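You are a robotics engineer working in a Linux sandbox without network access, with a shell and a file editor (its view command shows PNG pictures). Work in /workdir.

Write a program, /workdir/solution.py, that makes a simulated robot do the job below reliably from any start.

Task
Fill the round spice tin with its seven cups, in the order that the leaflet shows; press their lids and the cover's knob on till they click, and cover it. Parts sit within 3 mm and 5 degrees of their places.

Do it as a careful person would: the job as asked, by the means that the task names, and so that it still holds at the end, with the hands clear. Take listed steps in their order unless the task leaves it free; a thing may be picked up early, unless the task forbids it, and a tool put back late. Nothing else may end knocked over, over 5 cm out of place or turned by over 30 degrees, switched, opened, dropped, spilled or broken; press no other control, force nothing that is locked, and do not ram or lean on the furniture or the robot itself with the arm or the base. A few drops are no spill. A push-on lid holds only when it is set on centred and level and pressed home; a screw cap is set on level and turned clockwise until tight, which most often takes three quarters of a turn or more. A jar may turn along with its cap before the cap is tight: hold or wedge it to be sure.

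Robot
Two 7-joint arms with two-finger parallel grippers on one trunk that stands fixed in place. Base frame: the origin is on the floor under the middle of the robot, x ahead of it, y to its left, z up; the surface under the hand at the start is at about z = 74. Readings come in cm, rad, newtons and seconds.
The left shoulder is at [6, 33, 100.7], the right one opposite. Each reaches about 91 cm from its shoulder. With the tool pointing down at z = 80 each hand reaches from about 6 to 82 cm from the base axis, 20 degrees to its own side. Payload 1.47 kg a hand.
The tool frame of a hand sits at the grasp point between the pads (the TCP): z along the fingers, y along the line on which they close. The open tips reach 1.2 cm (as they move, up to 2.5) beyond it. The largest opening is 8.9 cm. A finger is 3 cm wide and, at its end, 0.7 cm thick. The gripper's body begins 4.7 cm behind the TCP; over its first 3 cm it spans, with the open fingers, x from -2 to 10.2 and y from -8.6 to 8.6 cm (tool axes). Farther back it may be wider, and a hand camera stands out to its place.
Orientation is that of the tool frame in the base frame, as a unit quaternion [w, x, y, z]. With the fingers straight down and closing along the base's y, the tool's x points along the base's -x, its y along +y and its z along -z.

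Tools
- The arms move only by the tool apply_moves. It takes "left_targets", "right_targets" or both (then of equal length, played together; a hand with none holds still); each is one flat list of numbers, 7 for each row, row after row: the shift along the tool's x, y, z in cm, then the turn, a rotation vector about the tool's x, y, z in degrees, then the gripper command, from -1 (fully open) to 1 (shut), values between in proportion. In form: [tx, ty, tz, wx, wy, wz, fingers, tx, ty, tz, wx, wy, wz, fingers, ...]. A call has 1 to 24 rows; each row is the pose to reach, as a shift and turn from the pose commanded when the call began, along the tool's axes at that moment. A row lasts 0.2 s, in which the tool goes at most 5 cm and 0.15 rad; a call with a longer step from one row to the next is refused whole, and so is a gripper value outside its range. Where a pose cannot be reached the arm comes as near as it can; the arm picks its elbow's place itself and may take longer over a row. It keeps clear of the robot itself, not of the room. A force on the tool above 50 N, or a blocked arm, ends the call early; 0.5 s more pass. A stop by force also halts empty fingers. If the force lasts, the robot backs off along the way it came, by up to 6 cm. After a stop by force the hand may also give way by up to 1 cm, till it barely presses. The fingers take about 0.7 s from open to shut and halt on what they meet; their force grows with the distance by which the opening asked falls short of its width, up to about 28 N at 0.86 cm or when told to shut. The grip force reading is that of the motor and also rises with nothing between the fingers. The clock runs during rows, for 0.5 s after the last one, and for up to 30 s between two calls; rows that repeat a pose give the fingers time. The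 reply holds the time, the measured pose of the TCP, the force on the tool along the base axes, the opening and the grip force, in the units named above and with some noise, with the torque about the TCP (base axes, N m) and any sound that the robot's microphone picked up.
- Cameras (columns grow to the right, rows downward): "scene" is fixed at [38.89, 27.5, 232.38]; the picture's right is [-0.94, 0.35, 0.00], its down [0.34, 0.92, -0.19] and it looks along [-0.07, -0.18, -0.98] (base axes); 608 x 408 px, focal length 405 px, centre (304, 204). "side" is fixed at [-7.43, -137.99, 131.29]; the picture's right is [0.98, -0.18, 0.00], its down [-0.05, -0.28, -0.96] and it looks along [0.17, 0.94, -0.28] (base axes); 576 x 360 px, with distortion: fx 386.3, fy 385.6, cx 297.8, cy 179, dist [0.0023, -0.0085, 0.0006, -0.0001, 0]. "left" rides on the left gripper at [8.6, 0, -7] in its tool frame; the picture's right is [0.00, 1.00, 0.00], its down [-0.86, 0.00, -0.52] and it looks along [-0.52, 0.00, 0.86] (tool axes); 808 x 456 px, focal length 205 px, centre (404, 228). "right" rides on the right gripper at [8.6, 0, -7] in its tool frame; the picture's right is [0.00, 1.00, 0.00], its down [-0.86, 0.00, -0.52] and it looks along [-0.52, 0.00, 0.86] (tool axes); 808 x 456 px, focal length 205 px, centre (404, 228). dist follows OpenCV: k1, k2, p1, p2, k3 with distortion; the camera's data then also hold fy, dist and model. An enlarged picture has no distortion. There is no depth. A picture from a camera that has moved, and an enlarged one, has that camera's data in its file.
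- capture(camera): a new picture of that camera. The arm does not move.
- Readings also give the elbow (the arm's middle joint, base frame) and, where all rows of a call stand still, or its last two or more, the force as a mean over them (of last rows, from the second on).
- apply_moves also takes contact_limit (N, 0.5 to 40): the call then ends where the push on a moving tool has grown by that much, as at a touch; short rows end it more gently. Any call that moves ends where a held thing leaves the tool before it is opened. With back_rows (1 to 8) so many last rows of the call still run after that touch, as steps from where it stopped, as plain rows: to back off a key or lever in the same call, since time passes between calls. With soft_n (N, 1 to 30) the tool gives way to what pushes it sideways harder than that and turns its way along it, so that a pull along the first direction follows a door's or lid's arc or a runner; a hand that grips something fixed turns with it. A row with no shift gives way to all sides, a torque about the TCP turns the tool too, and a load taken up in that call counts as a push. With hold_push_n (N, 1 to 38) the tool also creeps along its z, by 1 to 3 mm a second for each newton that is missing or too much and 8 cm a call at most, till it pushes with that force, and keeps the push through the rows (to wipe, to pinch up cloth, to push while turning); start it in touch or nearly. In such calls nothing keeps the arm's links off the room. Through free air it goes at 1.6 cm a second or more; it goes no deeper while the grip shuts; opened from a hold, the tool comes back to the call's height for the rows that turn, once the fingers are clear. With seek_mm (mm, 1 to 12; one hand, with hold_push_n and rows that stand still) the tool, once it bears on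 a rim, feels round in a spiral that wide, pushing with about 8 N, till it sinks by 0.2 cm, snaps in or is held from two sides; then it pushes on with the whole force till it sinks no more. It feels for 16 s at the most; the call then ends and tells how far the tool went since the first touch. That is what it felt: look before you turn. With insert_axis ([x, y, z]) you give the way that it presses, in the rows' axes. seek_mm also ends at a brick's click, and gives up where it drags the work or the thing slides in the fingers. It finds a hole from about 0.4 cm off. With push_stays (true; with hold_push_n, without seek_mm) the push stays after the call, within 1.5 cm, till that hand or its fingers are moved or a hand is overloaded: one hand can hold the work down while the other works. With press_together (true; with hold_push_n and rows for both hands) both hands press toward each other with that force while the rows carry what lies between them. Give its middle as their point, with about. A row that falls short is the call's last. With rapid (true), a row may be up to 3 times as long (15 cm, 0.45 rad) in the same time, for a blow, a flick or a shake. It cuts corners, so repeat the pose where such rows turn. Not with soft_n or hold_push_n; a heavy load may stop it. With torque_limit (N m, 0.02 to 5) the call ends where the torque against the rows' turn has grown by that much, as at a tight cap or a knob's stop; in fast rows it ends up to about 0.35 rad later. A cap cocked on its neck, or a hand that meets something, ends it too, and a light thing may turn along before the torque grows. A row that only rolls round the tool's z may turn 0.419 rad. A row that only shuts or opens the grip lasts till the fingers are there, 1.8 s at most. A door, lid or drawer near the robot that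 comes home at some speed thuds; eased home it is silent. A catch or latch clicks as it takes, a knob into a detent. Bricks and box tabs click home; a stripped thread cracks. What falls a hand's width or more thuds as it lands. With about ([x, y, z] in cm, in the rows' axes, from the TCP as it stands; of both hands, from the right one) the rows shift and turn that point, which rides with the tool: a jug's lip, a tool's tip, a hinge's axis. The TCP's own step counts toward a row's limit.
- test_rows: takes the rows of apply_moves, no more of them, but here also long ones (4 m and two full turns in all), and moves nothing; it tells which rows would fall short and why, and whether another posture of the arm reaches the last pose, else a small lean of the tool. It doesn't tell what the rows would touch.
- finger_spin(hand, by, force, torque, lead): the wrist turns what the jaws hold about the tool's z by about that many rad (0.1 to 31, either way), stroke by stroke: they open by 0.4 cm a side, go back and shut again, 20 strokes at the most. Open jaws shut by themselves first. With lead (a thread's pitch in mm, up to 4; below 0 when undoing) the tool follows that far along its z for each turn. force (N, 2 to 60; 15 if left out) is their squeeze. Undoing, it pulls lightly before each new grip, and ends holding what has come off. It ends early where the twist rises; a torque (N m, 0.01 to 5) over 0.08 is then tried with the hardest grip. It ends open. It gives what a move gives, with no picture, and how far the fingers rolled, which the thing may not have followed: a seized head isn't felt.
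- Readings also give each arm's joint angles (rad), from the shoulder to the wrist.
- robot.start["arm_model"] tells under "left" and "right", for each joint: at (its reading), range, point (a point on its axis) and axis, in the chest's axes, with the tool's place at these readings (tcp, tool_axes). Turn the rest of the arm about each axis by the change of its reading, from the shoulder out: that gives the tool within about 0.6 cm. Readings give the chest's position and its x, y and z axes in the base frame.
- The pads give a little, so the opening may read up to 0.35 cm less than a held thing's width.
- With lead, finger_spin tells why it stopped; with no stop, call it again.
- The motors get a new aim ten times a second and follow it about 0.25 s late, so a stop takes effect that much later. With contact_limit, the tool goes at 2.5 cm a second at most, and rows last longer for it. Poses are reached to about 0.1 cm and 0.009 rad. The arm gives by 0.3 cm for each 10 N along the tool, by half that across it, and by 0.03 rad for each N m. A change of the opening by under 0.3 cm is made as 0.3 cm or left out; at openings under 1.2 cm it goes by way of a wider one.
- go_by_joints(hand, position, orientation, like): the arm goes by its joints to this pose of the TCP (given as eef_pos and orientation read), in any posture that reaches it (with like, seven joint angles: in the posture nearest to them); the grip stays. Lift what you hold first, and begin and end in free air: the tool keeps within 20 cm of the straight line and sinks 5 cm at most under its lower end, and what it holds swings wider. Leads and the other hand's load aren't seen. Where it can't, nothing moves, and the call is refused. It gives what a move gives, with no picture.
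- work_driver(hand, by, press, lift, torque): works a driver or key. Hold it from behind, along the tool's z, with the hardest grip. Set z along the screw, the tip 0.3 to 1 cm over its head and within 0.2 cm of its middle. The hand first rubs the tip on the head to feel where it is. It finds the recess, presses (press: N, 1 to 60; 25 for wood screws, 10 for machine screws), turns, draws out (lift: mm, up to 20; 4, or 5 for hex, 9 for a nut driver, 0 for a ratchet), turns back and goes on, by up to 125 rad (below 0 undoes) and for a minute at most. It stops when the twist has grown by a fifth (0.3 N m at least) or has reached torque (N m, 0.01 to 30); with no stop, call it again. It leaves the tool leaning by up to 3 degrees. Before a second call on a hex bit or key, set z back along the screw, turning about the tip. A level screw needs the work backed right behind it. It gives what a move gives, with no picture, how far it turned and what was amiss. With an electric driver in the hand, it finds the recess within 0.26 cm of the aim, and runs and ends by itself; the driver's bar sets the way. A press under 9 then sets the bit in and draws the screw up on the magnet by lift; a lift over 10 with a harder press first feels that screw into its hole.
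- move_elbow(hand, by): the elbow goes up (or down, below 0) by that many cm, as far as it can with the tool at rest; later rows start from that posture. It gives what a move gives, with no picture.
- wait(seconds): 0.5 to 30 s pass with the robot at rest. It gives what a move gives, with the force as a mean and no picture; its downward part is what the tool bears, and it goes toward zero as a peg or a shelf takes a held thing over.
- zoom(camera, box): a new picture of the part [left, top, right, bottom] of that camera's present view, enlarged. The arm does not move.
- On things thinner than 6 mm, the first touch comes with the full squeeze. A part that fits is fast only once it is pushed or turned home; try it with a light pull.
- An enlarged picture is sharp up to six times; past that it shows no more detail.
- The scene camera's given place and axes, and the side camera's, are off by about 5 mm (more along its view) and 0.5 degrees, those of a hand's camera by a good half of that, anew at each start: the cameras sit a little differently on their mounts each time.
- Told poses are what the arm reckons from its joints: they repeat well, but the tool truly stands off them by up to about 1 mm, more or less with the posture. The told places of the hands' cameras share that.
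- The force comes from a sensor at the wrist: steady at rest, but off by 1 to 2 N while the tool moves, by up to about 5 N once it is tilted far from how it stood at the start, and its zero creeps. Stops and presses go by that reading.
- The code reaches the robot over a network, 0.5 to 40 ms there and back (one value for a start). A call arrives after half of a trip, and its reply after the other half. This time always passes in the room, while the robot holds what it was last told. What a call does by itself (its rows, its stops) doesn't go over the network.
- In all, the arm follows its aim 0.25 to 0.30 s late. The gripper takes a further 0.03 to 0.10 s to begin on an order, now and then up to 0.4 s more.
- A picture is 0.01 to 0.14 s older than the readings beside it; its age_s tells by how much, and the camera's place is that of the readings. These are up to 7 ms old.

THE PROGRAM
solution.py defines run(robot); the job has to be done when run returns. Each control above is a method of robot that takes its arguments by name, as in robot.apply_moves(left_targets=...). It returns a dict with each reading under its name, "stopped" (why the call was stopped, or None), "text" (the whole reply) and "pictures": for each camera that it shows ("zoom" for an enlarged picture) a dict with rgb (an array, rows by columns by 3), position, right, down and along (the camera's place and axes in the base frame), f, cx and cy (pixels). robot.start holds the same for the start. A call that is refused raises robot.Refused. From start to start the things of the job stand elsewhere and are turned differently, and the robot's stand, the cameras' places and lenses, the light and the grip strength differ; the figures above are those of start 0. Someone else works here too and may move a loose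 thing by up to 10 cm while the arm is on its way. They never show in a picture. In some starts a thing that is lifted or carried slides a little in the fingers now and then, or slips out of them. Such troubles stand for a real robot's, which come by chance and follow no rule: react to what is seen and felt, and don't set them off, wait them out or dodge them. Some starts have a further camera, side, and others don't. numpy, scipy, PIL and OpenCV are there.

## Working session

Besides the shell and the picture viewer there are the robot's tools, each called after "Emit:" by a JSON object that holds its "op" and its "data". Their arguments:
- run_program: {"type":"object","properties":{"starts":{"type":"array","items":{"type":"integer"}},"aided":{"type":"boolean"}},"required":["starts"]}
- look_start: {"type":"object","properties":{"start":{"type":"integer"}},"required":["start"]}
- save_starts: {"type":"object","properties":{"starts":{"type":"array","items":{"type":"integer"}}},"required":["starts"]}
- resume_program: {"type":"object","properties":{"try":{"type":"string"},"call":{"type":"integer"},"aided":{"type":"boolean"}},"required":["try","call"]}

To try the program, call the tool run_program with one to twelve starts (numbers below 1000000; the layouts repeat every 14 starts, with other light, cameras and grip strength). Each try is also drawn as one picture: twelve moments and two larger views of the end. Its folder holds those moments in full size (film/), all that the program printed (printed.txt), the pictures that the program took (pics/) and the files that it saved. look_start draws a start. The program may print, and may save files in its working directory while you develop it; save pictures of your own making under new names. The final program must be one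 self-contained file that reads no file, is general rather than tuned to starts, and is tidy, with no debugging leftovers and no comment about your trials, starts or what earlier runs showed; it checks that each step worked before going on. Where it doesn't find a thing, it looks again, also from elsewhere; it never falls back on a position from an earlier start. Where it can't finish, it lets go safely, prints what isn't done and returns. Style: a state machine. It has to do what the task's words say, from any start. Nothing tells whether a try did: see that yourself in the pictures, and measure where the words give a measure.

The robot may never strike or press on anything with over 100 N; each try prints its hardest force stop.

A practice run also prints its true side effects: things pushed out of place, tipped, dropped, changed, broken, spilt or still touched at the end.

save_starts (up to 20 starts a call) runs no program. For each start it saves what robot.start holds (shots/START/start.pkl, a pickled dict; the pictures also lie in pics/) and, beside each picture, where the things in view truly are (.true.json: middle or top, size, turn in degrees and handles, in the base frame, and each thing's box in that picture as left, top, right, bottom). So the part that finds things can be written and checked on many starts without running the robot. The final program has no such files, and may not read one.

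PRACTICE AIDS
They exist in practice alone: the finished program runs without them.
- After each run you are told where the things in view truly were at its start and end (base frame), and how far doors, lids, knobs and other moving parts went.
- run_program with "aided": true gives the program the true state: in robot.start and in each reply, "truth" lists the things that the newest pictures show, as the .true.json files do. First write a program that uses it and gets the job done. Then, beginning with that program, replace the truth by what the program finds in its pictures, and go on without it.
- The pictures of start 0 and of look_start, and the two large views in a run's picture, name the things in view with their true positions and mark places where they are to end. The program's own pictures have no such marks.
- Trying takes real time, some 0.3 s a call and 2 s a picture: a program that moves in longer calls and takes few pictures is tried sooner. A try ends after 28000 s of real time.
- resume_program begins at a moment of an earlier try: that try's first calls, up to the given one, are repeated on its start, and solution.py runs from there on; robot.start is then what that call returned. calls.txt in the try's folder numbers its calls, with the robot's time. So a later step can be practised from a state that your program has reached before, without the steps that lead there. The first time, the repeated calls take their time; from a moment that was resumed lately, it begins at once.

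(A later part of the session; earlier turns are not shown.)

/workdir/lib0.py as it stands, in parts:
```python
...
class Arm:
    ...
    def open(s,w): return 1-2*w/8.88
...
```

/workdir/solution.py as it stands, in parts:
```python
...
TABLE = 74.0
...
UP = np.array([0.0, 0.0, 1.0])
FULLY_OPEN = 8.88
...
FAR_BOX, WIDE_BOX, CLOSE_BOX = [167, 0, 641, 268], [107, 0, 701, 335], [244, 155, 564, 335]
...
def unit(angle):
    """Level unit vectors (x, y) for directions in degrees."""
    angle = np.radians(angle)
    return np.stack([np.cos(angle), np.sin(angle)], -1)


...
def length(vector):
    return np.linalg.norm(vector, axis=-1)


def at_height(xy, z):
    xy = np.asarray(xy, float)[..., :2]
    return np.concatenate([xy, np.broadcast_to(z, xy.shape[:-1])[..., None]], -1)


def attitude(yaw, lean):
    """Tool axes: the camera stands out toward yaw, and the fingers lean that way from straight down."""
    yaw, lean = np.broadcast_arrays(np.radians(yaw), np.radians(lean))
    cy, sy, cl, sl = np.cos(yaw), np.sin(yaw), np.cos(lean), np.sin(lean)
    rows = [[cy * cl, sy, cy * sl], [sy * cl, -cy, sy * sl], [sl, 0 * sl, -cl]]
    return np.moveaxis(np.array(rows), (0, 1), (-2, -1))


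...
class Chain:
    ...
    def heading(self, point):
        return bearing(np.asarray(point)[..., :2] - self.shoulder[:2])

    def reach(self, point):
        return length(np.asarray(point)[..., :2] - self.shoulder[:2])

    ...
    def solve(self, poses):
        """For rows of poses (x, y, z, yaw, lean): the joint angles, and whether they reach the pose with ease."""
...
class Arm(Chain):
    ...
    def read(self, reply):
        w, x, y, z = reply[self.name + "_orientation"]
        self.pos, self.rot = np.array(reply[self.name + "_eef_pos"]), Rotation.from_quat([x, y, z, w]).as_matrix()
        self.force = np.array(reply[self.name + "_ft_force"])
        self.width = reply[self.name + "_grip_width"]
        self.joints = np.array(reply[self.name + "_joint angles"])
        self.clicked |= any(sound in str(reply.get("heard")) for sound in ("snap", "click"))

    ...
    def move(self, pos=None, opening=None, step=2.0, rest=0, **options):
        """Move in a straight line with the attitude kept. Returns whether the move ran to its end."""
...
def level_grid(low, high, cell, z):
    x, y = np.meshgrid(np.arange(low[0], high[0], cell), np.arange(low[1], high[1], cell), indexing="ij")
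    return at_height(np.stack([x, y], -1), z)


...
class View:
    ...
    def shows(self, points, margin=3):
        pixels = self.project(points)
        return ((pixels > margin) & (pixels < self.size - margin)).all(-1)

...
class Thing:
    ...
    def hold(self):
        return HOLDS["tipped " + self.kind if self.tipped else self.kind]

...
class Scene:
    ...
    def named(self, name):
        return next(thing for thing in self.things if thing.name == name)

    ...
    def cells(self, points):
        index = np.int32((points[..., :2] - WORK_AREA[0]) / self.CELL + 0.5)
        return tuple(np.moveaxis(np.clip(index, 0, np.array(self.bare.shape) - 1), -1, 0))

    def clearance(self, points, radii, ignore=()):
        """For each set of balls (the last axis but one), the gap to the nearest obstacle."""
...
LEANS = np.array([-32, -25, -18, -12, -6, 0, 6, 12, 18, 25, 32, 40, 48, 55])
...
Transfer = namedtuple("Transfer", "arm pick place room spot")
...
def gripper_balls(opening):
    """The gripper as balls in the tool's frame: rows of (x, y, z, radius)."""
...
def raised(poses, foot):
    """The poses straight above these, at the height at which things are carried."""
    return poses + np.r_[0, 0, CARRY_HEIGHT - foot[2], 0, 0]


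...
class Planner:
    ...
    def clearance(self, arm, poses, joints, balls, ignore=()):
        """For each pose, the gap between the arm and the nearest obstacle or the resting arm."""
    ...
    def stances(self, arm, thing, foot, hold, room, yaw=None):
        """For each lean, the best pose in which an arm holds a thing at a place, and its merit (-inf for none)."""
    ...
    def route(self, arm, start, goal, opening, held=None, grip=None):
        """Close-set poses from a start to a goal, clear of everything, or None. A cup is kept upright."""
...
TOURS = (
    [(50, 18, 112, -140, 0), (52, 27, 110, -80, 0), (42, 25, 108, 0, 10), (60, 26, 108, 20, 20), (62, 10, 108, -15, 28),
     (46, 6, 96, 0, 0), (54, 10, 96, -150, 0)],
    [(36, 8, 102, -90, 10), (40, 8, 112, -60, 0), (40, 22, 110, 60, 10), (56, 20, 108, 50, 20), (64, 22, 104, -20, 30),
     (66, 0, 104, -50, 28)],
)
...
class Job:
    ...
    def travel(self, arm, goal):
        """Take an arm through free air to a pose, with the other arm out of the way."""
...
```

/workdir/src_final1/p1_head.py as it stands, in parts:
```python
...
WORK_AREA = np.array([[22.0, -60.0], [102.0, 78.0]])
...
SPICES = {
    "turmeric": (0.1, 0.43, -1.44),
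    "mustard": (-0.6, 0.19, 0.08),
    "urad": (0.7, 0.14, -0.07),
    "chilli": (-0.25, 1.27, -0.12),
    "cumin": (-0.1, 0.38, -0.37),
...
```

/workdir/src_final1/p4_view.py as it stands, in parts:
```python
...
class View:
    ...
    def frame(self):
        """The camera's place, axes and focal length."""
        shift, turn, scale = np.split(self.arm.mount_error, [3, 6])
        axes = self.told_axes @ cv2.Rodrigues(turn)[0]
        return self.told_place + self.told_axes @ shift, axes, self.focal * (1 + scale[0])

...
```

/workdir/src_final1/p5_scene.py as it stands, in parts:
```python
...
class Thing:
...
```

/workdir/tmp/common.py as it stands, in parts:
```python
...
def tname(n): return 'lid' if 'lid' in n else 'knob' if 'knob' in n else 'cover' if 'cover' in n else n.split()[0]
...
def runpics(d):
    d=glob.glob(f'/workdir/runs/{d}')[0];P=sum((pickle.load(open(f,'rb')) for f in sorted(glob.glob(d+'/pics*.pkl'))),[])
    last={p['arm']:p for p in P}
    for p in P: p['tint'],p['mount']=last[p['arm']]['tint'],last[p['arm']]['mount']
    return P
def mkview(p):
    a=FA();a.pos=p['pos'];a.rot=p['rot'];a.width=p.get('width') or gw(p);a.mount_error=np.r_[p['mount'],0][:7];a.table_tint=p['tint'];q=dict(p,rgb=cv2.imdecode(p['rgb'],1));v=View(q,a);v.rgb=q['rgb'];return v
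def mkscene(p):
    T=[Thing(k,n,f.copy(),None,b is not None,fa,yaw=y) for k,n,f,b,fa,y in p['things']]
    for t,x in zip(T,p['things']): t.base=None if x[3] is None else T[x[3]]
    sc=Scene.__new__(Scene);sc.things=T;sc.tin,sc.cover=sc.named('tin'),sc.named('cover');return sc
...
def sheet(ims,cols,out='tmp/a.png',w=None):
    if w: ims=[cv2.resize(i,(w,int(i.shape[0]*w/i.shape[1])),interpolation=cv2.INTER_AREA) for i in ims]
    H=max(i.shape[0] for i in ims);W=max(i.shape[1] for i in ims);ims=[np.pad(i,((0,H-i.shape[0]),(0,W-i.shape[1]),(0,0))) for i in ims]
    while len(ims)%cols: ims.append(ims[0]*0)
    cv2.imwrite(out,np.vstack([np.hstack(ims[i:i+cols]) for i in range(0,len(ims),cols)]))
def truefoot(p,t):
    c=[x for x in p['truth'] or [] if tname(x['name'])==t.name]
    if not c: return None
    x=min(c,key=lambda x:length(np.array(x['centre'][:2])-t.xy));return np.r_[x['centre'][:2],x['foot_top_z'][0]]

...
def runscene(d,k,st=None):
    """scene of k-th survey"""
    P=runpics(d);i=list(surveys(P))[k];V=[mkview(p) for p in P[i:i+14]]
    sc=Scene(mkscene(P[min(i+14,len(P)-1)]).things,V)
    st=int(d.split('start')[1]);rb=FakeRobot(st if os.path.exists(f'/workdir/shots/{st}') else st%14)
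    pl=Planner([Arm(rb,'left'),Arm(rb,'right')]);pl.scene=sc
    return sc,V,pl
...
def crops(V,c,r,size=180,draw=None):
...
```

View /workdir/tmp/a.png

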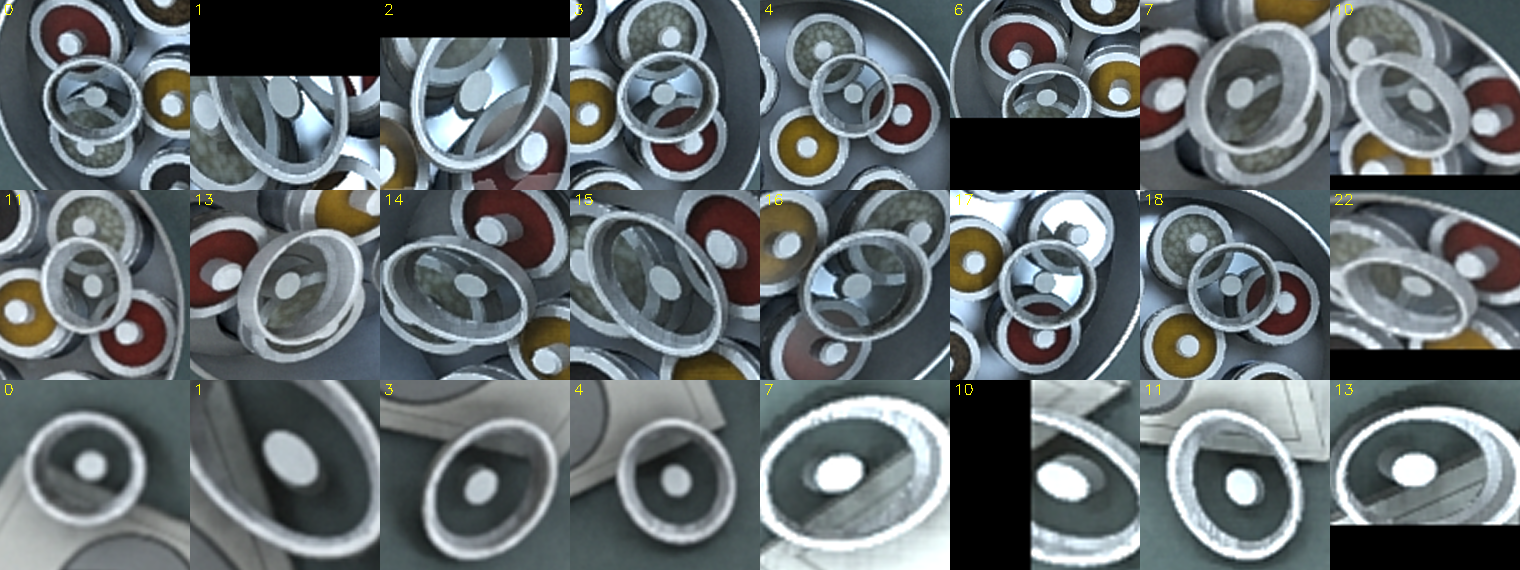

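```bash
cd /workdir && cat > tmp/rig.py <<'E'

# ---- test rig: drops parts on purpose
_Job=Job
class Job(_Job):
    def __init__(s,robot):
        super().__init__(robot);st=robot.start
        s.rng=r=np.random.default_rng(int(st['pictures']['scene']['rgb'].astype(np.int64).sum()))
        s.dropping=None;s.gone=[];s.n0,s.drops=SCENARIO(r);s.recorded=False
        print('scenario',s.n0,s.drops)
    def choose(s):
        if s.recorded or sum(t.done for t in s.things)-1<s.n0: return super().choose()
        while s.drops:
            kind,where,tilt=s.drops.pop(0);sc=s.scene;r=s.rng
            for thing in [t for t in s.things if t.kind==kind and not t.base and t not in s.gone]:
                for arm in sorted(s.arms,key=lambda a:a.reach(thing.foot)+a.reach(sc.cover.foot if where=='cover' else sc.tin.foot)):
                    poses,merit=s.planner.stances(arm,thing,thing.foot,thing.hold,thing.hold.room)
                    for i in sorted(np.flatnonzero(np.isfinite(merit)),key=lambda i:LEANS[i] if tilt>60 else -merit[i])[:3]:
                        for k in range(12):
                            if where=='table':
                                G=level_grid([45,-35],[80,55],2.5,TABLE).reshape(-1,3)
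                                room=np.minimum(sc.bare[sc.cells(G)]-2,sc.clearance(G[:,None]+.5*UP,np.zeros(1)))
                                G=G[(room>5)&(arm.side*G[:,1]>-10)]
                                if not len(G): break
                                g=G[r.integers(len(G))][:2]
                            elif where=='way': g=thing.xy+(sc.tin.xy-thing.xy)*r.uniform(.25,.97)
                            else: g=sc.named(where).xy+unit(r.uniform(0,360))*6.5*r.uniform()**.5
                            if any(length(g-t.xy)<5 for t in s.gone): continue
                            lean=min(LEANS[i]+tilt,80)
                            drop=np.r_[g,(89 if where=='tin' else 86.5) if lean>55 else raised(poses[i],thing.foot)[2],arm.heading(g)+r.uniform(-40,40),lean]
                            grip=(thing.foot-poses[i][:3])@attitude(*poses[i][3:])
                            if lean-LEANS[i]>tilt-20 and s.planner.route(arm,raised(poses[i],thing.foot),drop,thing.hold.width,thing,grip) is not None and s.planner.clearance(arm,drop[None],arm.solve(drop)[0],gripper_balls(7))[0]>.7:
                                s.thing,s.base,s.arm,s.dropping=thing,None,arm,drop
                                s.plan=Transfer(arm,poses[i],drop,thing.hold.room,at_height(g,TABLE));print('drop',thing.name,where,lean-LEANS[i],g);s.again=(kind,where,tilt);return s.look
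            print('cannot',kind,where,tilt)
        s.recorded=True;s.dropping=None
        for t in s.gone: FALLEN(t)
        return s.record if RECORD else s.survey
    def look(s):
        n=super().look()
        if s.dropping is not None and n==s.choose: s.drops.insert(0,s.again)
        return n
    def carry(s):
        if s.dropping is None: return super().carry()
        s.travel(s.arm,s.dropping);s.arm.move(opening=s.arm.width+2.5);s.grip=None;s.gone.append(s.thing)
        s.thing.foot=at_height(s.dropping,TABLE+(3 if s.again[1]=='tin' else 0));s.dropping=None;s.arm.move(s.arm.aim+4*UP);return s.choose
    def record(s):
        s.robot.state='record'
        for tour in TOURS:
            for arm in s.arms:
                s.arm=arm
                for pose in tour:
                    s.travel(arm,np.array(pose)*[1,arm.side,1,arm.side,1])
                    if arm.opening<FULLY_OPEN-.5: arm.move(opening=FULLY_OPEN)
                    arm.look(FAR_BOX)
        T={(x['name'],tuple(x['centre'])):x['tilt'] for p in s.robot.pics[-26:] for x in p['truth'] or []}
        for k in T:
            if T[k]>2 or abs(k[1][2]-{'cup':76.2,'lid':75,'nob':75.4,'ver':75.2}.get(k[0][-3:],k[1][2]))>.25 and k[1][2]!=78.7: print(k,T[k])
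def scenA(r): return int(r.integers(0,5)),[('lid','table',110),('lid','table',110),('lid','cover',int(r.choice([20,110]))),('knob',str(r.choice(['cover','table'])),int(r.choice([30,110]))),('cup','cover',int(r.choice([0,50]))),('cup','tin',int(r.choice([0,20]))),('cup','tin',int(r.choice([0,30])))]
def scenB(r): return int(r.integers(7,12)),[('lid','cover',int(r.choice([0,110]))),('lid','tin',110),('lid','tin',int(r.choice([0,30]))),('knob','tin',int(r.choice([0,30])))]
E
cat > tmp/mkrig.sh <<'E'
cd /workdir; (cat src/p*.py tmp/rig.py; echo "$1"; cat tmp/tail.py) > solution.py; python3 -c "import ast;ast.parse(open('solution.py').read())"
E
sh tmp/mkrig.sh "RECORD=True;SCENARIO=scenA;FALLEN=lambda t:0" && echo ok
```

```text
ok
```

Emit:
{"op": "run_program", "data": {"starts": [0,3,8,10], "aided": true}}

```text
start 0: the program ran to its end; ended at 263 s after 137 calls; force stops 0; side effects: none; picture: runs/042_start0/film.png
truly, at the start (base frame, cm): turmeric cup middle [49.8, 9.3, 76.0], turned 69.0 degrees; chilli powder cup middle [79.5, -31.6, 76.0], turned 130.0 degrees; urad dal cup middle [47.4, -14.9, 76.0], turned -18.0 degrees; mustard seed cup middle [48.1, -7.6, 76.0], turned 92.0 degrees; masoor dal cup middle [61.7, -30.0, 76.0], turned 100.0 degrees; cardamom cup middle [34.7, -10.8, 76.0], turned -34.0 degrees; cumin cup middle [48.3, 0.2, 76.0], turned 101.0 degrees; big steel cover middle [71.0, 25.7, 75.2], turned 87.0 degrees; window cup lid middle [53.9, 17.6, 75.0], turned -72.0 degrees; window cup lid middle [41.6, 15.5, 75.0], turned 76.0 degrees; window cup lid middle [53.8, 30.5, 75.0], turned 179.0 degrees; window cup lid middle [91.5, -23.9, 75.0], turned -48.0 degrees; window cup lid middle [63.1, -22.3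, 75.0], turned -81.0 degrees; window cup lid middle [71.2, -23.0, 75.0], turned -25.0 degrees; window cup lid middle [62.6, -11.9, 75.0], turned -179.0 degrees; black cover knob middle [76.0, -16.4, 75.4], turned -174.0 degrees
truly, at the end (base frame, cm): turmeric cup middle [65.0, 2.3, 76.4], turned 70.0 degrees; chilli powder cup middle [79.5, -31.6, 76.0], turned 130.0 degrees; urad dal cup middle [47.4, -14.9, 76.0], turned -18.0 degrees; mustard seed cup middle [48.1, -7.6, 76.0], turned 92.0 degrees; masoor dal cup middle [61.7, -30.0, 76.0], turned 100.0 degrees; cardamom cup middle [34.7, -10.8, 76.0], turned -34.0 degrees; cumin cup middle [48.3, 0.2, 76.0], turned 101.0 degrees; big steel cover middle [71.0, 25.7, 75.2], turned 87.0 degrees; window cup lid middle [85.3, -20.6, 75.0], turned -2.0 degrees; window cup lid middle [41.6, 15.5, 75.0], turned 76.0 degrees; window cup lid middle [70.8, 24.0, 76.5], turned 160.0 degrees; window cup lid middle [91.8, -24.2, 75.0], turned -49.0 degrees; window cup lid middle [63.1, -22.3, 75.0], turned -81.0 degrees; window cup lid middle [59.8, -11.6, 75.1], turned 149.0 degrees; window cup lid middle [63.4, -11.6, 75.0], turned 175.0 degrees; black cover knob middle [76.0, -16.4, 75.4], turned -174.0 degrees
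scenario 1 [('lid', 'table', 110), ('lid', 'table', 110), ('lid', 'cover', 110), ('knob', 'cover', 110), ('cup', 'cover', 0), ('cup', 'tin', 0), ('cup', 'tin', 0)]
drop lid table 98 [77.5 -7.5]
85 heard thud
drop lid table 110 [ 50.  -22.5]
112 heard thud
drop lid cover 110 [65.39 26.2 ]
136 heard thud
drop knob cover 110 [69.63 20.13]
[call 137] In look: no clear way for the left arm.
[call 137] In survey: no clear way for the left arm.
[call 137] In survey: no clear way for the left arm.
[call 137] In survey: no clear way for the left arm.
[call 137] In survey: no clear way for the left arm.
[call 137] In survey: no clear way for the left arm.
[call 137] In survey: no clear way for the left arm.
[call 137] In survey: no clear way for the left arm.
[call 137] In survey: no clear way for the left arm.
[call 137] In survey: no clear way for the left arm.
[call 137] In survey: no clear way for the left arm.
[call 137] In give_up: no clear way for the left arm.
Not done: mustard, urad, chilli, cumin, cardamom, masoor, lid, lid, lid, lid, lid, lid, lid, knob, cover.
calls 137 clock 263.3

start 3: the program ran to its end; ended at 592 s after 391 calls; force stops 0; side effects: none; picture: runs/042_start3/film.png
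truly, at the start (base frame, cm): turmeric cup middle [78.1, -28.3, 76.0], turned -154.0 degrees; chilli powder cup middle [62.4, -8.1, 76.0], turned 109.0 degrees; urad dal cup middle [49.5, -20.4, 76.0], turned -18.0 degrees; mustard seed cup middle [38.1, 9.8, 76.0], turned -6.0 degrees; masoor dal cup middle [50.9, -27.7, 76.0], turned -88.0 degrees; cardamom cup middle [65.2, -28.2, 76.0], turned 77.0 degrees; cumin cup middle [37.1, -26.8, 76.0], turned -112.0 degrees; big steel cover middle [64.4, 30.3, 75.2], turned 90.0 degrees; window cup lid middle [49.2, 26.2, 75.0], turned 112.0 degrees; window cup lid middle [36.2, 22.8, 75.0], turned 180.0 degrees; window cup lid middle [32.3, 31.9, 75.0], turned -89.0 degrees; window cup lid middle [42.9, -8.3, 75.0], turned 150.0 degrees; window cup lid middle [51.6, -11.3, 75.0], turned -78.0 degrees; window cup lid middle [71.5, -8.8, 75.0], turned 66.0 degrees; window cup lid middle [68.8, -20.9, 75.0], turned -177.0 degrees; black cover knob middle [43.4, -34.6, 75.4], turned -126.0 degrees
truly, at the end (base frame, cm): turmeric cup middle [58.5, 6.7, 76.4], turned -125.0 degrees; chilli powder cup middle [58.4, 0.3, 76.4], turned 46.0 degrees; urad dal cup middle [63.9, 3.4, 76.4], turned 76.0 degrees; mustard seed cup middle [63.9, 9.8, 76.4], turned 58.0 degrees; masoor dal cup middle [65.6, 6.2, 80.1], turned -39.0 degrees; cardamom cup middle [60.1, 3.6, 80.1], turned 75.0 degrees; cumin cup middle [58.8, 35.1, 77.3], turned -42.0 degrees; big steel cover middle [64.4, 30.3, 75.2], turned 90.0 degrees; window cup lid middle [49.2, 26.2, 75.0], turned 112.0 degrees; window cup lid middle [36.2, 22.8, 75.0], turned 180.0 degrees; window cup lid middle [32.3, 31.9, 75.0], turned -89.0 degrees; window cup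 lid middle [42.9, -8.3, 75.0], turned 150.0 degrees; window cup lid middle [72.3, 26.8, 76.3], turned -124.0 degrees; window cup lid middle [76.0, 1.9, 75.0], turned -164.0 degrees; window cup lid middle [74.7, 13.3, 75.0], turned -162.0 degrees; black cover knob middle [76.6, -2.4, 75.3], turned -63.0 degrees
scenario 4 [('lid', 'table', 110), ('lid', 'table', 110), ('lid', 'cover', 110), ('knob', 'table', 110), ('cup', 'cover', 50), ('cup', 'tin', 20), ('cup', 'tin', 30)]
drop lid table 110 [72.5  0. ]
185 heard thud
drop lid table 98 [ 62.5 -12.5]
209 heard thud
drop lid cover 105 [67.03 28.57]
237 heard thud
drop knob table 110 [ 70. -15.]
262 heard thud
drop cumin cover 50 [58.52 31.  ]
drop cardamom tin 20 [57.53  5.04]
drop masoor tin 30 [64.26  4.41]
('masoor dal cup', (65.6, 6.2, 80.1)) 30
('cardamom cup', (60.1, 3.6, 80.1)) 59
('cumin cup', (58.8, 35.1, 77.3)) 0
('window cup lid', (72.3, 26.8, 76.3)) 0
('black cover knob', (76.6, -2.4, 75.3)) 76
Not done: cumin, cardamom, masoor, lid, lid, lid, lid, lid, lid, lid, knob, cover.
calls 391 clock 591.8

start 8: the program ran to its end; ended at 587 s after 395 calls; force stops 0; side effects: none; picture: runs/042_start8/film.png
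truly, at the start (base frame, cm): turmeric cup middle [42.4, -24.4, 76.0], turned -149.0 degrees; chilli powder cup middle [62.6, -13.3, 76.0], turned 70.0 degrees; urad dal cup middle [40.3, 3.0, 76.0], turned -89.0 degrees; mustard seed cup middle [51.4, -4.5, 76.0], turned 87.0 degrees; masoor dal cup middle [30.7, -16.0, 76.0], turned -71.0 degrees; cardamom cup middle [67.3, -21.2, 76.0], turned -132.0 degrees; cumin cup middle [50.0, -16.0, 76.0], turned 14.0 degrees; big steel cover middle [66.0, 43.4, 75.2], turned -4.0 degrees; window cup lid middle [43.6, 29.4, 75.0], turned -95.0 degrees; window cup lid middle [30.0, 24.7, 75.0], turned -47.0 degrees; window cup lid middle [34.3, 11.4, 75.0], turned -66.0 degrees; window cup lid middle [73.8, -3.3, 75.0], turned 100.0 degrees; window cup lid middle [71.8, -11.8, 75.0], turned -94.0 degrees; window cup lid middle [42.3, -4.2, 75.0], turned -161.0 degrees; window cup lid middle [76.7, -22.3, 75.0], turned 99.0 degrees; black cover knob middle [86.8, -22.3, 75.4], turned 136.0 degrees
truly, at the end (base frame, cm): turmeric cup middle [59.1, 11.7, 76.4], turned -122.0 degrees; chilli powder cup middle [59.2, 5.4, 76.4], turned 122.0 degrees; urad dal cup middle [64.5, 8.7, 76.4], turned -85.0 degrees; mustard seed cup middle [64.3, 14.8, 76.4], turned 158.0 degrees; masoor dal cup middle [70.2, 40.6, 77.3], turned -160.0 degrees; cardamom cup middle [59.1, 18.0, 77.3], turned -155.0 degrees; cumin cup middle [62.0, 12.2, 80.7], turned -36.0 degrees; big steel cover middle [66.0, 43.4, 75.2], turned -4.0 degrees; window cup lid middle [43.6, 29.4, 75.0], turned -95.0 degrees; window cup lid middle [30.0, 24.7, 75.0], turned -47.0 degrees; window cup lid middle [34.3, 11.4, 75.0], turned -66.0 degrees; window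 cup lid middle [62.8, -13.7, 75.0], turned -171.0 degrees; window cup lid middle [81.3, 37.5, 75.0], turned -89.0 degrees; window cup lid middle [82.8, -18.1, 75.1], turned -124.0 degrees; window cup lid middle [76.7, -22.3, 75.0], turned 99.0 degrees; black cover knob middle [86.8, -22.3, 75.4], turned 136.0 degrees
scenario 4 [('lid', 'table', 110), ('lid', 'table', 110), ('lid', 'cover', 20), ('knob', 'cover', 110), ('cup', 'cover', 50), ('cup', 'tin', 20), ('cup', 'tin', 30)]
[call 132] In approach: the chilli is not to be seen where it was.
drop lid table 110 [60.  -7.5]
224 heard thud
drop lid table 110 [72.5 -2.5]
245 heard thud
drop lid cover 20 [67.03 40.13]
263 heard thud
cannot knob cover 110
drop masoor cover 50 [61.7  40.54]
drop cumin tin 20 [57.91  7.52]
drop cardamom tin 30 [55.22 16.39]
('masoor dal cup', (70.2, 40.6, 77.3)) 0
('cardamom cup', (59.1, 18.0, 77.3)) 57
('cumin cup', (62.0, 12.2, 80.7)) 90
('window cup lid', (82.8, -18.2, 75.1)) 152
('window cup lid', (82.8, -18.1, 75.1)) 153
Not done: cumin, cardamom, masoor, lid, lid, lid, lid, lid, lid, lid, knob, cover.
calls 395 clock 586.9

start 10: the program ran to its end; ended at 479 s after 315 calls; force stops 0; side effects: none; picture: runs/042_start10/film.png
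truly, at the start (base frame, cm): turmeric cup middle [69.7, -7.2, 76.0], turned 59.0 degrees; chilli powder cup middle [78.2, 10.2, 76.0], turned 96.0 degrees; urad dal cup middle [37.8, -13.4, 76.0], turned -29.0 degrees; mustard seed cup middle [48.3, 13.5, 76.0], turned -30.0 degrees; masoor dal cup middle [80.9, -12.8, 76.0], turned -126.0 degrees; cardamom cup middle [66.5, 1.9, 76.0], turned 92.0 degrees; cumin cup middle [47.1, 5.0, 76.0], turned -14.0 degrees; big steel cover middle [74.2, 40.9, 75.2], turned 85.0 degrees; window cup lid middle [58.2, 56.2, 75.0], turned -147.0 degrees; window cup lid middle [57.9, 37.3, 75.0], turned 111.0 degrees; window cup lid middle [46.1, 41.7, 75.0], turned -24.0 degrees; window cup lid middle [51.3, -14.1, 75.0], turned -47.0 degrees; window cup lid middle [72.4, -15.8, 75.0], turned -162.0 degrees; window cup lid middle [73.7, 2.0, 75.0], turned 93.0 degrees; window cup lid middle [49.8, -4.8, 75.0], turned 29.0 degrees; black cover knob middle [57.2, 2.6, 75.4], turned 109.0 degrees
truly, at the end (base frame, cm): turmeric cup middle [63.3, 18.0, 76.4], turned 78.0 degrees; chilli powder cup middle [63.0, 11.5, 77.4], turned 47.0 degrees; urad dal cup middle [58.8, 17.5, 78.4], turned -93.0 degrees; mustard seed cup middle [80.9, 27.8, 76.0], turned -83.0 degrees; masoor dal cup middle [80.9, -12.8, 76.0], turned -126.0 degrees; cardamom cup middle [66.5, 1.9, 76.0], turned 92.0 degrees; cumin cup middle [47.1, 5.0, 76.0], turned -14.0 degrees; big steel cover middle [74.2, 40.9, 75.2], turned 85.0 degrees; window cup lid middle [58.2, 56.2, 75.0], turned -147.0 degrees; window cup lid middle [66.5, -10.4, 75.0], turned 51.0 degrees; window cup lid middle [73.3, 37.3, 76.3], turned -102.0 degrees; window cup lid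 middle [51.3, -14.1, 75.0], turned -47.0 degrees; window cup lid middle [72.4, -15.8, 75.0], turned -162.0 degrees; window cup lid middle [76.4, -5.6, 75.0], turned 97.0 degrees; window cup lid middle [49.8, -4.8, 75.0], turned 29.0 degrees; black cover knob middle [49.4, 62.4, 75.4], turned 171.0 degrees
scenario 1 [('lid', 'table', 110), ('lid', 'table', 110), ('lid', 'cover', 110), ('knob', 'cover', 30), ('cup', 'cover', 0), ('cup', 'tin', 0), ('cup', 'tin', 30)]
drop lid table 110 [62.5 -5. ]
89 heard thud
drop lid table 105 [70.  -7.5]
[call 99] In approach: the lid has moved.
drop lid cover 110 [68.21 40.32]
160 heard thud
drop knob cover 30 [73.56 41.23]
drop mustard cover 0 [77.79 38.32]
drop urad tin 0 [59.02 17.83]
drop chilli tin 30 [66.41 12.81]
('chilli powder cup', (63.0, 11.5, 77.4)) 125
('urad dal cup', (58.8, 17.5, 78.4)) 91
('window cup lid', (73.3, 37.3, 76.3)) 0
('black cover knob', (49.4, 62.4, 75.4)) 93
Not done: mustard, urad, chilli, cumin, cardamom, masoor, lid, lid, lid, lid, lid, lid, lid, knob, cover.
calls 315 clock 478.8
```

```bash
cd /workdir && cp final_v1.py solution.py && cat >> tmp/common.py <<'E'

def recorded(d):
    P=runpics(d);R=[p for p in P if p['state']=='record'];V=[mkview(p) for p in R]
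    T={}
    for p in R:
        for x in p['truth'] or []:
            k=next((k for k in T if k[0]==x['name'] and length(np.array(k[1])-x['centre'])<1),(x['name'],tuple(x['centre'])));T[k]=x
    T=[x for x in T.values() if any(k in x['name'] for k in('cup','knob','big steel'))]
    odd=[x for x in T if x['tilt']>2 or abs(x['centre'][2]-{'cup':76.2,'lid':75,'nob':75.4,'ver':75.2}.get(x['name'][-3:]))>.25 and x['centre'][2]!=78.7]
    return P,R,V,T,odd
E
cat > tmp/p2.py <<'E'
exec(open('/workdir/tmp/common.py').read())
ims=[]
for d in ('042_start3','042_start8','042_start10'):
    P,R,V,T,odd=recorded(d);sc=mkscene(R[0])
    c=sc.tin.foot+4*UP;V=[v for v in V if v.shows(c,50)]
    a=crops(V,c,10.5,250);print(len(a));ims+=[a[int(i)] for i in np.linspace(0,len(a)-1,6)]
sheet(ims,6)
E
python3 tmp/p2.py
```

```text
15
15
9
```

View /workdir/tmp/a.png

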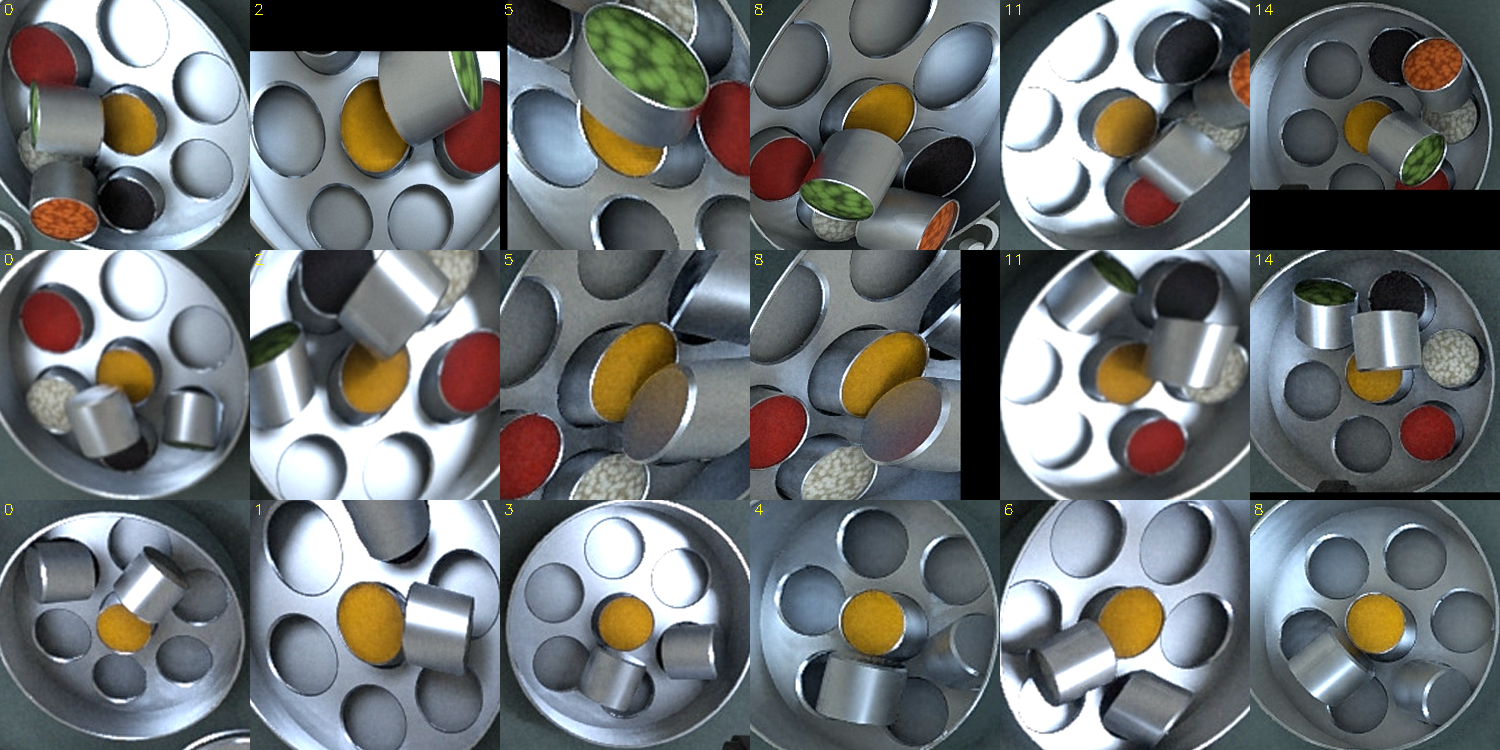

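```bash
cd /workdir && nproc && cat > tmp/fall.py <<'E'
exec(open('/workdir/tmp/common.py').read())
PROF={"cup":[(2.3,-2.0,2.0)],"knob":[(1.4,-0.6,0.6),(1.03,-1.9,-0.6)],"lid":[(2.53,-0.5,0.5),(0.62,0.4,1.5)]}
REST={"cup":[(0,2.0),(90,2.3)],"knob":[(0,1.9),(80,1.45),(180,0.8)],"lid":[(0,0.5),(153,1.58)]}
def field(v,blur):
    key='f%g'%blur
    if not hasattr(v,key):
        dx,dy=(cv2.Sobel(v.colour,cv2.CV_32F,*o,scale=1/8) for o in ((1,0),(0,1)))
        xx,yy,xy=(t.mean(2) for t in (dx*dx,dy*dy,dx*dy))
        setattr(v,key,cv2.GaussianBlur(cv2.merge([yy-xx,-2*xy])/(xx+yy+EPS**2)[...,None],(0,0),blur))
    return getattr(v,key)
EPS=0.035
def table(profile):
    rows=[]
    for r,lo,hi in profile:
        for end,h in ((-1,lo),(1,hi)):
            rows+=[(r*c,r*s,h,-s,c,0,end*(c<0)) for c,s in unit(np.arange(15,360,30))]
        rows+=[(0,s*r,h,0,0,1,0) for s in (-1,1) for h in np.arange(lo+.4,hi,.8)]
    return np.float32(rows)
def contour(v,poses,T,blur):
    eye,cam,f=v.frame();c,a=(poses[:,:3]-eye)@cam,poses[:,3:]@cam
    side=np.cross(c,a)+1e-6;side/=length(side)[:,None]
    B=np.float32([np.cross(side,a),side,a]).T  # xyz,N,basis
    x,y,z=B@T[:,:3].T+np.float32(c.T)[...,None];tx,ty,tz=B@T[:,3:6].T
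    x,y=x/z,y/z;tx,ty=tx-x*tz,ty-y*tz
    F=cv2.remap(field(v,blur),np.float32(f)*x+np.float32(v.centre[0]),np.float32(f)*y+np.float32(v.centre[1]),cv2.INTER_LINEAR)
    seen=np.outer((a*c).sum(1),T[:,6])<=0
    return ((F[...,0]*(tx*tx-ty*ty)+F[...,1]*2*tx*ty)/(tx*tx+ty*ty+.05)*seen).sum(1)/seen.sum(1)
def score(V,poses,T,blur):
    out=[]
    for P in np.array_split(poses,len(poses)//4000+1):
        tot,n=np.zeros(len(P)),np.full(len(P),2.)
        for v in V:
            s=v.shows(P[:,:3],10)
            if s.any(): tot[s]+=contour(v,P[s],T,blur);n+=s
        out.append(tot/n)
    return np.concatenate(out)
def cone(tilt):
    s=np.sin(np.radians(tilt));return at_height(s*unit(np.linspace(0,360,int(17*s)+1,endpoint=False)),np.cos(np.radians(tilt)))
def combos(p,a): return np.c_[np.repeat(p,len(a),0),np.tile(a,(len(p),1))]
def cands(sc,kind,where):
    if where=='tin':
        G=level_grid(sc.tin.xy-9,sc.tin.xy+9,.6,TABLE).reshape(-1,3);G=G[length(G-sc.tin.foot)<9.6-PROF[kind][0][0]*.8]
        G=np.vstack([G+h*UP for h in np.arange(2.4,8,.6)])
        return combos(G,np.vstack([cone(t) for t in range(0,91 if kind=='cup' else 181,22)]))
    G=level_grid(*WORK_AREA,.6,TABLE).reshape(-1,3);G=G[(sc.bare[sc.cells(G)]>0)&(length(G-sc.tin.foot)>10)]
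    G[length(G-sc.cover.foot)<10,2]+=1.3
    return np.vstack([combos(G+h*UP,cone(t)) for t,h in REST[kind]])
def climb(V,P,T,n=100):
    rng=np.random.default_rng(0);s=score(V,P,T,2.5);P=P[np.argsort(-s)[:n]]
    for k,blur in [(1,2.5),(.8,2.5),(.6,1),(.5,1),(.35,1),(.25,1),(.15,1),(.1,1)]:
        Q=P[:,None]+k*rng.normal(size=(len(P),30,6))*[.3,.3,.3,.17,.17,.17];Q[:,0]=P
        Q[...,3:]/=length(Q[...,3:])[...,None];s=score(V,Q.reshape(-1,6),T,blur).reshape(len(P),-1)
        P,s=Q[np.arange(len(P)),s.argmax(1)],s.max(1)
    return P,s
def peaks(P,s,m=4):
    out=[]
    for i in np.argsort(-s):
        if all(length(P[i,:3]-P[j,:3])>1.5 for j in out): out.append(i)
    return out[:m]
def tilt(a): return np.degrees(np.arccos(a[2]))
def truescene(d):
    P,R,V,T,odd=recorded(d);sc,_,_=runscene(d,0);s2=mkscene(R[0]);sc.tin.foot=s2.tin.foot;sc.tin.yaw=s2.tin.yaw
    sc.things=[sc.tin,sc.cover]+[Thing('cup' if tname(x['name']) in SPICES else tname(x['name']),tname(x['name']),np.r_[x['centre'][:2],x['foot_top_z'][0]]) for x in T if x not in odd and 'big' not in x['name']]
    return sc,V,odd
E
cat > tmp/p3.py <<'E'
exec(open('/workdir/tmp/fall.py').read())
d=sys.argv[1];sc,V,odd=truescene(d)
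print(d,[(tname(x['name']),x['centre'],x['tilt']) for x in odd])
for kind in PROF:
  for where in ('tin','table'):
    t=time.time();T=table(PROF[kind]);C=cands(sc,kind,where)
    C=C[sc.clearance(C[:,None,:3],np.zeros(1),[sc.tin,sc.cover])>{'cup':1.2,'knob':.6,'lid':.3}[kind]]
    P,s=climb(V,C,T,200)
    print(' ',kind,where,len(C),round(time.time()-t),' | '.join(f'{s[i]:.2f} #{i} {P[i,:3].round(1)} {tilt(P[i,3:]):.0f}' for i in peaks(P,s,3)))
E
for d in 3 8 10; do OMP_NUM_THREADS=1 python3 tmp/p3.py 042_start$d > tmp/o$d.txt 2>&1 & done; wait; cat tmp/o3.txt tmp/o8.txt tmp/o10.txt
```

```text
2
042_start3 [('masoor', [65.6, 6.2, 80.1], 30), ('cardamom', [60.1, 3.6, 80.1], 59), ('cumin', [58.8, 35.1, 77.3], 0), ('lid', [72.3, 26.8, 76.3], 0), ('knob', [76.6, -2.4, 75.3], 76)]
  cup tin 176384 7 0.44 #0 [65.6  6.2 80.1] 32 | 0.40 #1 [60.1  3.7 80.1] 60 | 0.34 #169 [53.2 10.  74.9] 19
  cup table 330052 6 0.43 #123 [58.7 35.1 77.3] 4 | 0.37 #13 [72.2 26.9 76.1] 25 | 0.35 #153 [32.5 31.5 75.3] 40
  knob tin 446292 11 0.22 #7 [57.6  0.8 78.2] 25 | 0.21 #124 [53.7  9.6 75.2] 37 | 0.21 #52 [59.  12.7 75.2] 32
  knob table 331580 7 0.36 #60 [32.3 31.5 75.5] 48 | 0.36 #4 [ 49.  -34.3  75.8] 27 | 0.34 #141 [74.3 14.  75.1] 44
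  lid tin 385112 6 0.25 #32 [58.6 12.9 75.7] 18 | 0.25 #30 [53.2  9.8 75.8] 19 | 0.23 #93 [53.2  3.6 75.7] 8
  lid table 164311 2 0.50 #103 [72.3 26.8 75.9] 0 | 0.50 #147 [42.8 -8.3 76.3] 178 | 0.48 #50 [49.2 26.1 76.4] 168
042_start8 [('masoor', [70.2, 40.6, 77.3], 0), ('cardamom', [59.1, 18.0, 77.3], 57), ('cumin', [62.0, 12.2, 80.7], 90), ('lid', [82.8, -18.1, 75.1], 153)]
  cup tin 177550 3 0.38 #1 [62.  12.2 80.8] 88 | 0.37 #5 [59.1 18.  77.1] 59 | 0.32 #26 [53.6 14.8 74.9] 19
  cup table 345217 5 0.46 #6 [ 83.  -17.8  74.9] 15 | 0.44 #168 [70.1 40.4 77.2] 8 | 0.36 #33 [ 82.6 -17.3  76.3] 45
  knob tin 446108 12 0.24 #26 [58.  11.8 78.9] 23 | 0.23 #115 [58.3 16.8 78.2] 92 | 0.23 #179 [59.1 16.7 80. ] 92
  knob table 348367 4 0.37 #28 [43.4 29.  75.6] 48 | 0.35 #9 [80.6 37.  75.9] 57 | 0.34 #73 [30.4 24.8 75.5] 47
  lid tin 384008 6 0.25 #193 [53.5 14.5 75.8] 159 | 0.25 #85 [58.9  5.5 77.5] 159 | 0.23 #88 [58.6 18.  79.5] 93
  lid table 171982 2 0.59 #8 [ 82.7 -17.8  75.7] 149 | 0.51 #199 [43.7 29.3 76.2] 160 | 0.50 #132 [34.3 11.4 76.4] 176
042_start10 [('chilli', [63.0, 11.5, 77.4], 125), ('urad', [58.8, 17.5, 78.4], 91), ('lid', [73.3, 37.3, 76.3], 0), ('knob', [49.4, 62.4, 75.4], 93)]
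  cup tin 242051 5 0.37 #26 [58.8 17.7 78.4] 88 | 0.34 #62 [63.6 24.7 75.4] 31 | 0.32 #107 [69. 21. 75.] 22
  cup table 354881 3 0.36 #11 [73.  37.5 76.1] 29 | 0.29 #177 [58.  55.  76.2] 43 | 0.28 #35 [72.5 36.5 77.6] 19
  knob tin 538752 8 0.26 #86 [63.9 17.5 78.3] 38 | 0.24 #34 [58.2 16.6 80.6] 64 | 0.23 #6 [59.3 18.6 79.5] 68
  knob table 361097 7 0.38 #17 [ 51.  -28.9  74.6] 156 | 0.38 #0 [ 70.  -30.6  75.7] 22 | 0.35 #59 [ 51.3 -28.6  76.1] 30
  lid tin 435160 10 0.27 #17 [63.6 24.3 75.7] 166 | 0.24 #157 [59.4 16.1 79.5] 85 | 0.23 #137 [59.3 17.7 80.5] 113
  lid table 178546 2 0.52 #1 [73.2 37.4 75.8] 2 | 0.49 #71 [49.8 -4.7 76.3] 178 | 0.49 #84 [ 51.3 -14.   76.3] 169
```

```bash
cd /workdir && cat >> tmp/fall.py <<'E'
def possible(sc,kind,c):
    least={'cup':1.2,'knob':.6,'lid':.2}[kind]
    floor=np.where(length(c[:,:2]-sc.tin.xy)<9.6,2.2,0.3)
    return (sc.clearance(c[:,None,:3],np.zeros(1),[sc.tin,sc.cover])>least)&(c[:,2]>TABLE+floor)&(sc.bare[sc.cells(c)]>0.5)
def climb(V,P,T,ok,n=100):
    rng=np.random.default_rng(0);P=P[ok(P)];s=score(V,P,T,2.5);P=P[np.argsort(-s)[:n]]
    for k,blur in [(1,2.5),(.8,2.5),(.6,1),(.5,1),(.35,1),(.25,1),(.15,1),(.1,1)]:
        Q=P[:,None]+k*rng.normal(size=(len(P),30,6))*[.3,.3,.3,.17,.17,.17];Q[:,0]=P
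        Q[...,3:]/=length(Q[...,3:])[...,None];q=Q.reshape(-1,6);s=(ok(q)*score(V,q,T,blur)).reshape(len(P),-1)
        P,s=Q[np.arange(len(P)),s.argmax(1)],s.max(1)
    return P,s
E
cat > tmp/p3.py <<'E'
exec(open('/workdir/tmp/fall.py').read())
d=sys.argv[1];sc,V,odd=truescene(d);base=list(sc.things)
print(d,[(tname(x['name']),x['centre'],x['tilt']) for x in odd])
kindof=lambda x:'cup' if tname(x['name']) in SPICES else tname(x['name'])
for kind in PROF:
  others=np.array([x['centre'] for x in odd if kindof(x)!=kind]+[[0,0,0]])
  for where in ('tin','table'):
    t=time.time();T=table(PROF[kind]);C=cands(sc,kind,where)
    P,s=climb(V,C,T,lambda c:possible(sc,kind,c)&(length(c[:,None,:3]-others).min(1)>3.5),200)
    print(' ',kind,where,round(time.time()-t),' | '.join(f'{s[i]:.2f} #{i} {P[i,:3].round(1)} {tilt(P[i,3:]):.0f}'+'*'*any(length(P[i,:3]-x['centre'])<1.1 for x in odd) for i in peaks(P,s,3)))
E
for d in 3 8 10; do OMP_NUM_THREADS=1 python3 tmp/p3.py 042_start$d > tmp/o$d.txt 2>&1 & done; wait; cat tmp/o3.txt tmp/o8.txt tmp/o10.txt
cat > tmp/p2.py <<'E'
exec(open('/workdir/tmp/common.py').read())
ims=[]
for d in ('042_start3','042_start10'):
    P,R,V,T,odd=recorded(d);c=np.array([x['centre'] for x in odd if 'knob' in x['name']][0])
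    a=crops(V,c,3.5,150);print(len(a));ims+=[a[int(i)] for i in np.linspace(0,len(a)-1,10)]
sheet(ims,10)
E
python3 tmp/p2.py
```

```text
042_start3 [('masoor', [65.6, 6.2, 80.1], 30), ('cardamom', [60.1, 3.6, 80.1], 59), ('cumin', [58.8, 35.1, 77.3], 0), ('lid', [72.3, 26.8, 76.3], 0), ('knob', [76.6, -2.4, 75.3], 76)]
  cup tin 4 0.44 #0 [65.6  6.2 80.1] 32* | 0.40 #1 [60.1  3.7 80.1] 60* | 0.26 #127 [52.9  3.5 76.3] 30
  cup table 3 0.43 #31 [58.7 35.1 77.3] 3* | 0.26 #186 [33.2 31.6 77.2] 48 | 0.19 #187 [37.6 22.1 76.9] 66
  knob tin 6 0.20 #56 [53.3  9.1 76.2] 32 | 0.20 #7 [57.4  0.6 79. ] 27 | 0.19 #70 [53.5  3.3 76.2] 28
  knob table 5 0.32 #15 [ 49.1 -33.8  76.3] 37 | 0.31 #0 [ 48.9 -33.8  74.7] 165 | 0.30 #23 [49.4 25.8 76.7] 21
  lid tin 6 0.22 #30 [53.2  9.8 76.2] 11 | 0.22 #105 [58.6 12.9 76.2] 9 | 0.21 #119 [53.1  3.6 76.2] 19
  lid table 3 0.50 #132 [72.3 26.8 75.8] 1* | 0.48 #179 [49.2 26.1 76.3] 167 | 0.45 #116 [74.5 13.3 76.3] 170
042_start8 [('masoor', [70.2, 40.6, 77.3], 0), ('cardamom', [59.1, 18.0, 77.3], 57), ('cumin', [62.0, 12.2, 80.7], 90), ('lid', [82.8, -18.1, 75.1], 153)]
  cup tin 7 0.38 #1 [62.  12.2 80.8] 88* | 0.37 #5 [59.1 18.  77.1] 59* | 0.27 #123 [53.8 15.1 76.4] 55
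  cup table 6 0.44 #0 [70.1 40.4 77.2] 8* | 0.24 #195 [70.5 42.2 77.7] 61 | 0.23 #161 [44.2 28.2 77.1] 40
  knob tin 10 0.24 #40 [58.  11.7 79.1] 22 | 0.22 #0 [58.9 16.5 80.5] 89 | 0.20 #52 [54.1  8.1 76.2] 27
  knob table 4 0.36 #68 [30.7 24.5 76.9] 46 | 0.33 #5 [44.1 28.9 76.6] 31 | 0.32 #61 [80.6 36.8 76.5] 45
  lid tin 5 0.22 #38 [53.5 14.5 76.2] 21 | 0.21 #112 [58.9 15.4 79.6] 90 | 0.21 #108 [53.7  8.4 76.2] 23
  lid table 2 0.59 #8 [ 82.7 -17.8  75.7] 149* | 0.49 #75 [43.8 29.3 76.4] 165 | 0.45 #78 [30.2 24.5 76.2] 156
042_start10 [('chilli', [63.0, 11.5, 77.4], 125), ('urad', [58.8, 17.5, 78.4], 91), ('lid', [73.3, 37.3, 76.3], 0), ('knob', [49.4, 62.4, 75.4], 93)]
  cup tin 8 0.37 #26 [58.8 17.7 78.4] 88* | 0.30 #124 [63.9 24.7 76.2] 44 | 0.29 #194 [63.  11.6 77.2] 54*
  cup table 6 0.26 #41 [82.2 31.  75.5] 75 | 0.20 #186 [82.8 32.3 75. ] 97 | 0.19 #123 [76.5 33.6 75.9] 59
  knob tin 8 0.24 #47 [63.6 17.3 79. ] 36 | 0.23 #69 [71.  20.  78.9] 102 | 0.22 #51 [63.6 23.8 76.2] 32
  knob table 6 0.31 #0 [ 51.1 -28.2  74.8] 162 | 0.27 #70 [58.8 55.2 76.3] 44 | 0.24 #167 [49.3 61.4 76.1] 31
  lid tin 4 0.25 #141 [63.5 24.2 76.2] 160 | 0.23 #160 [71.5 19.1 79. ] 76 | 0.21 #180 [68.7 20.8 76.2] 168
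  lid table 2 0.52 #1 [73.2 37.4 75.8] 2* | 0.43 #100 [73.2 37.2 77.6] 157 | 0.27 #158 [ 72.  -15.   75.2] 168
16
4
```

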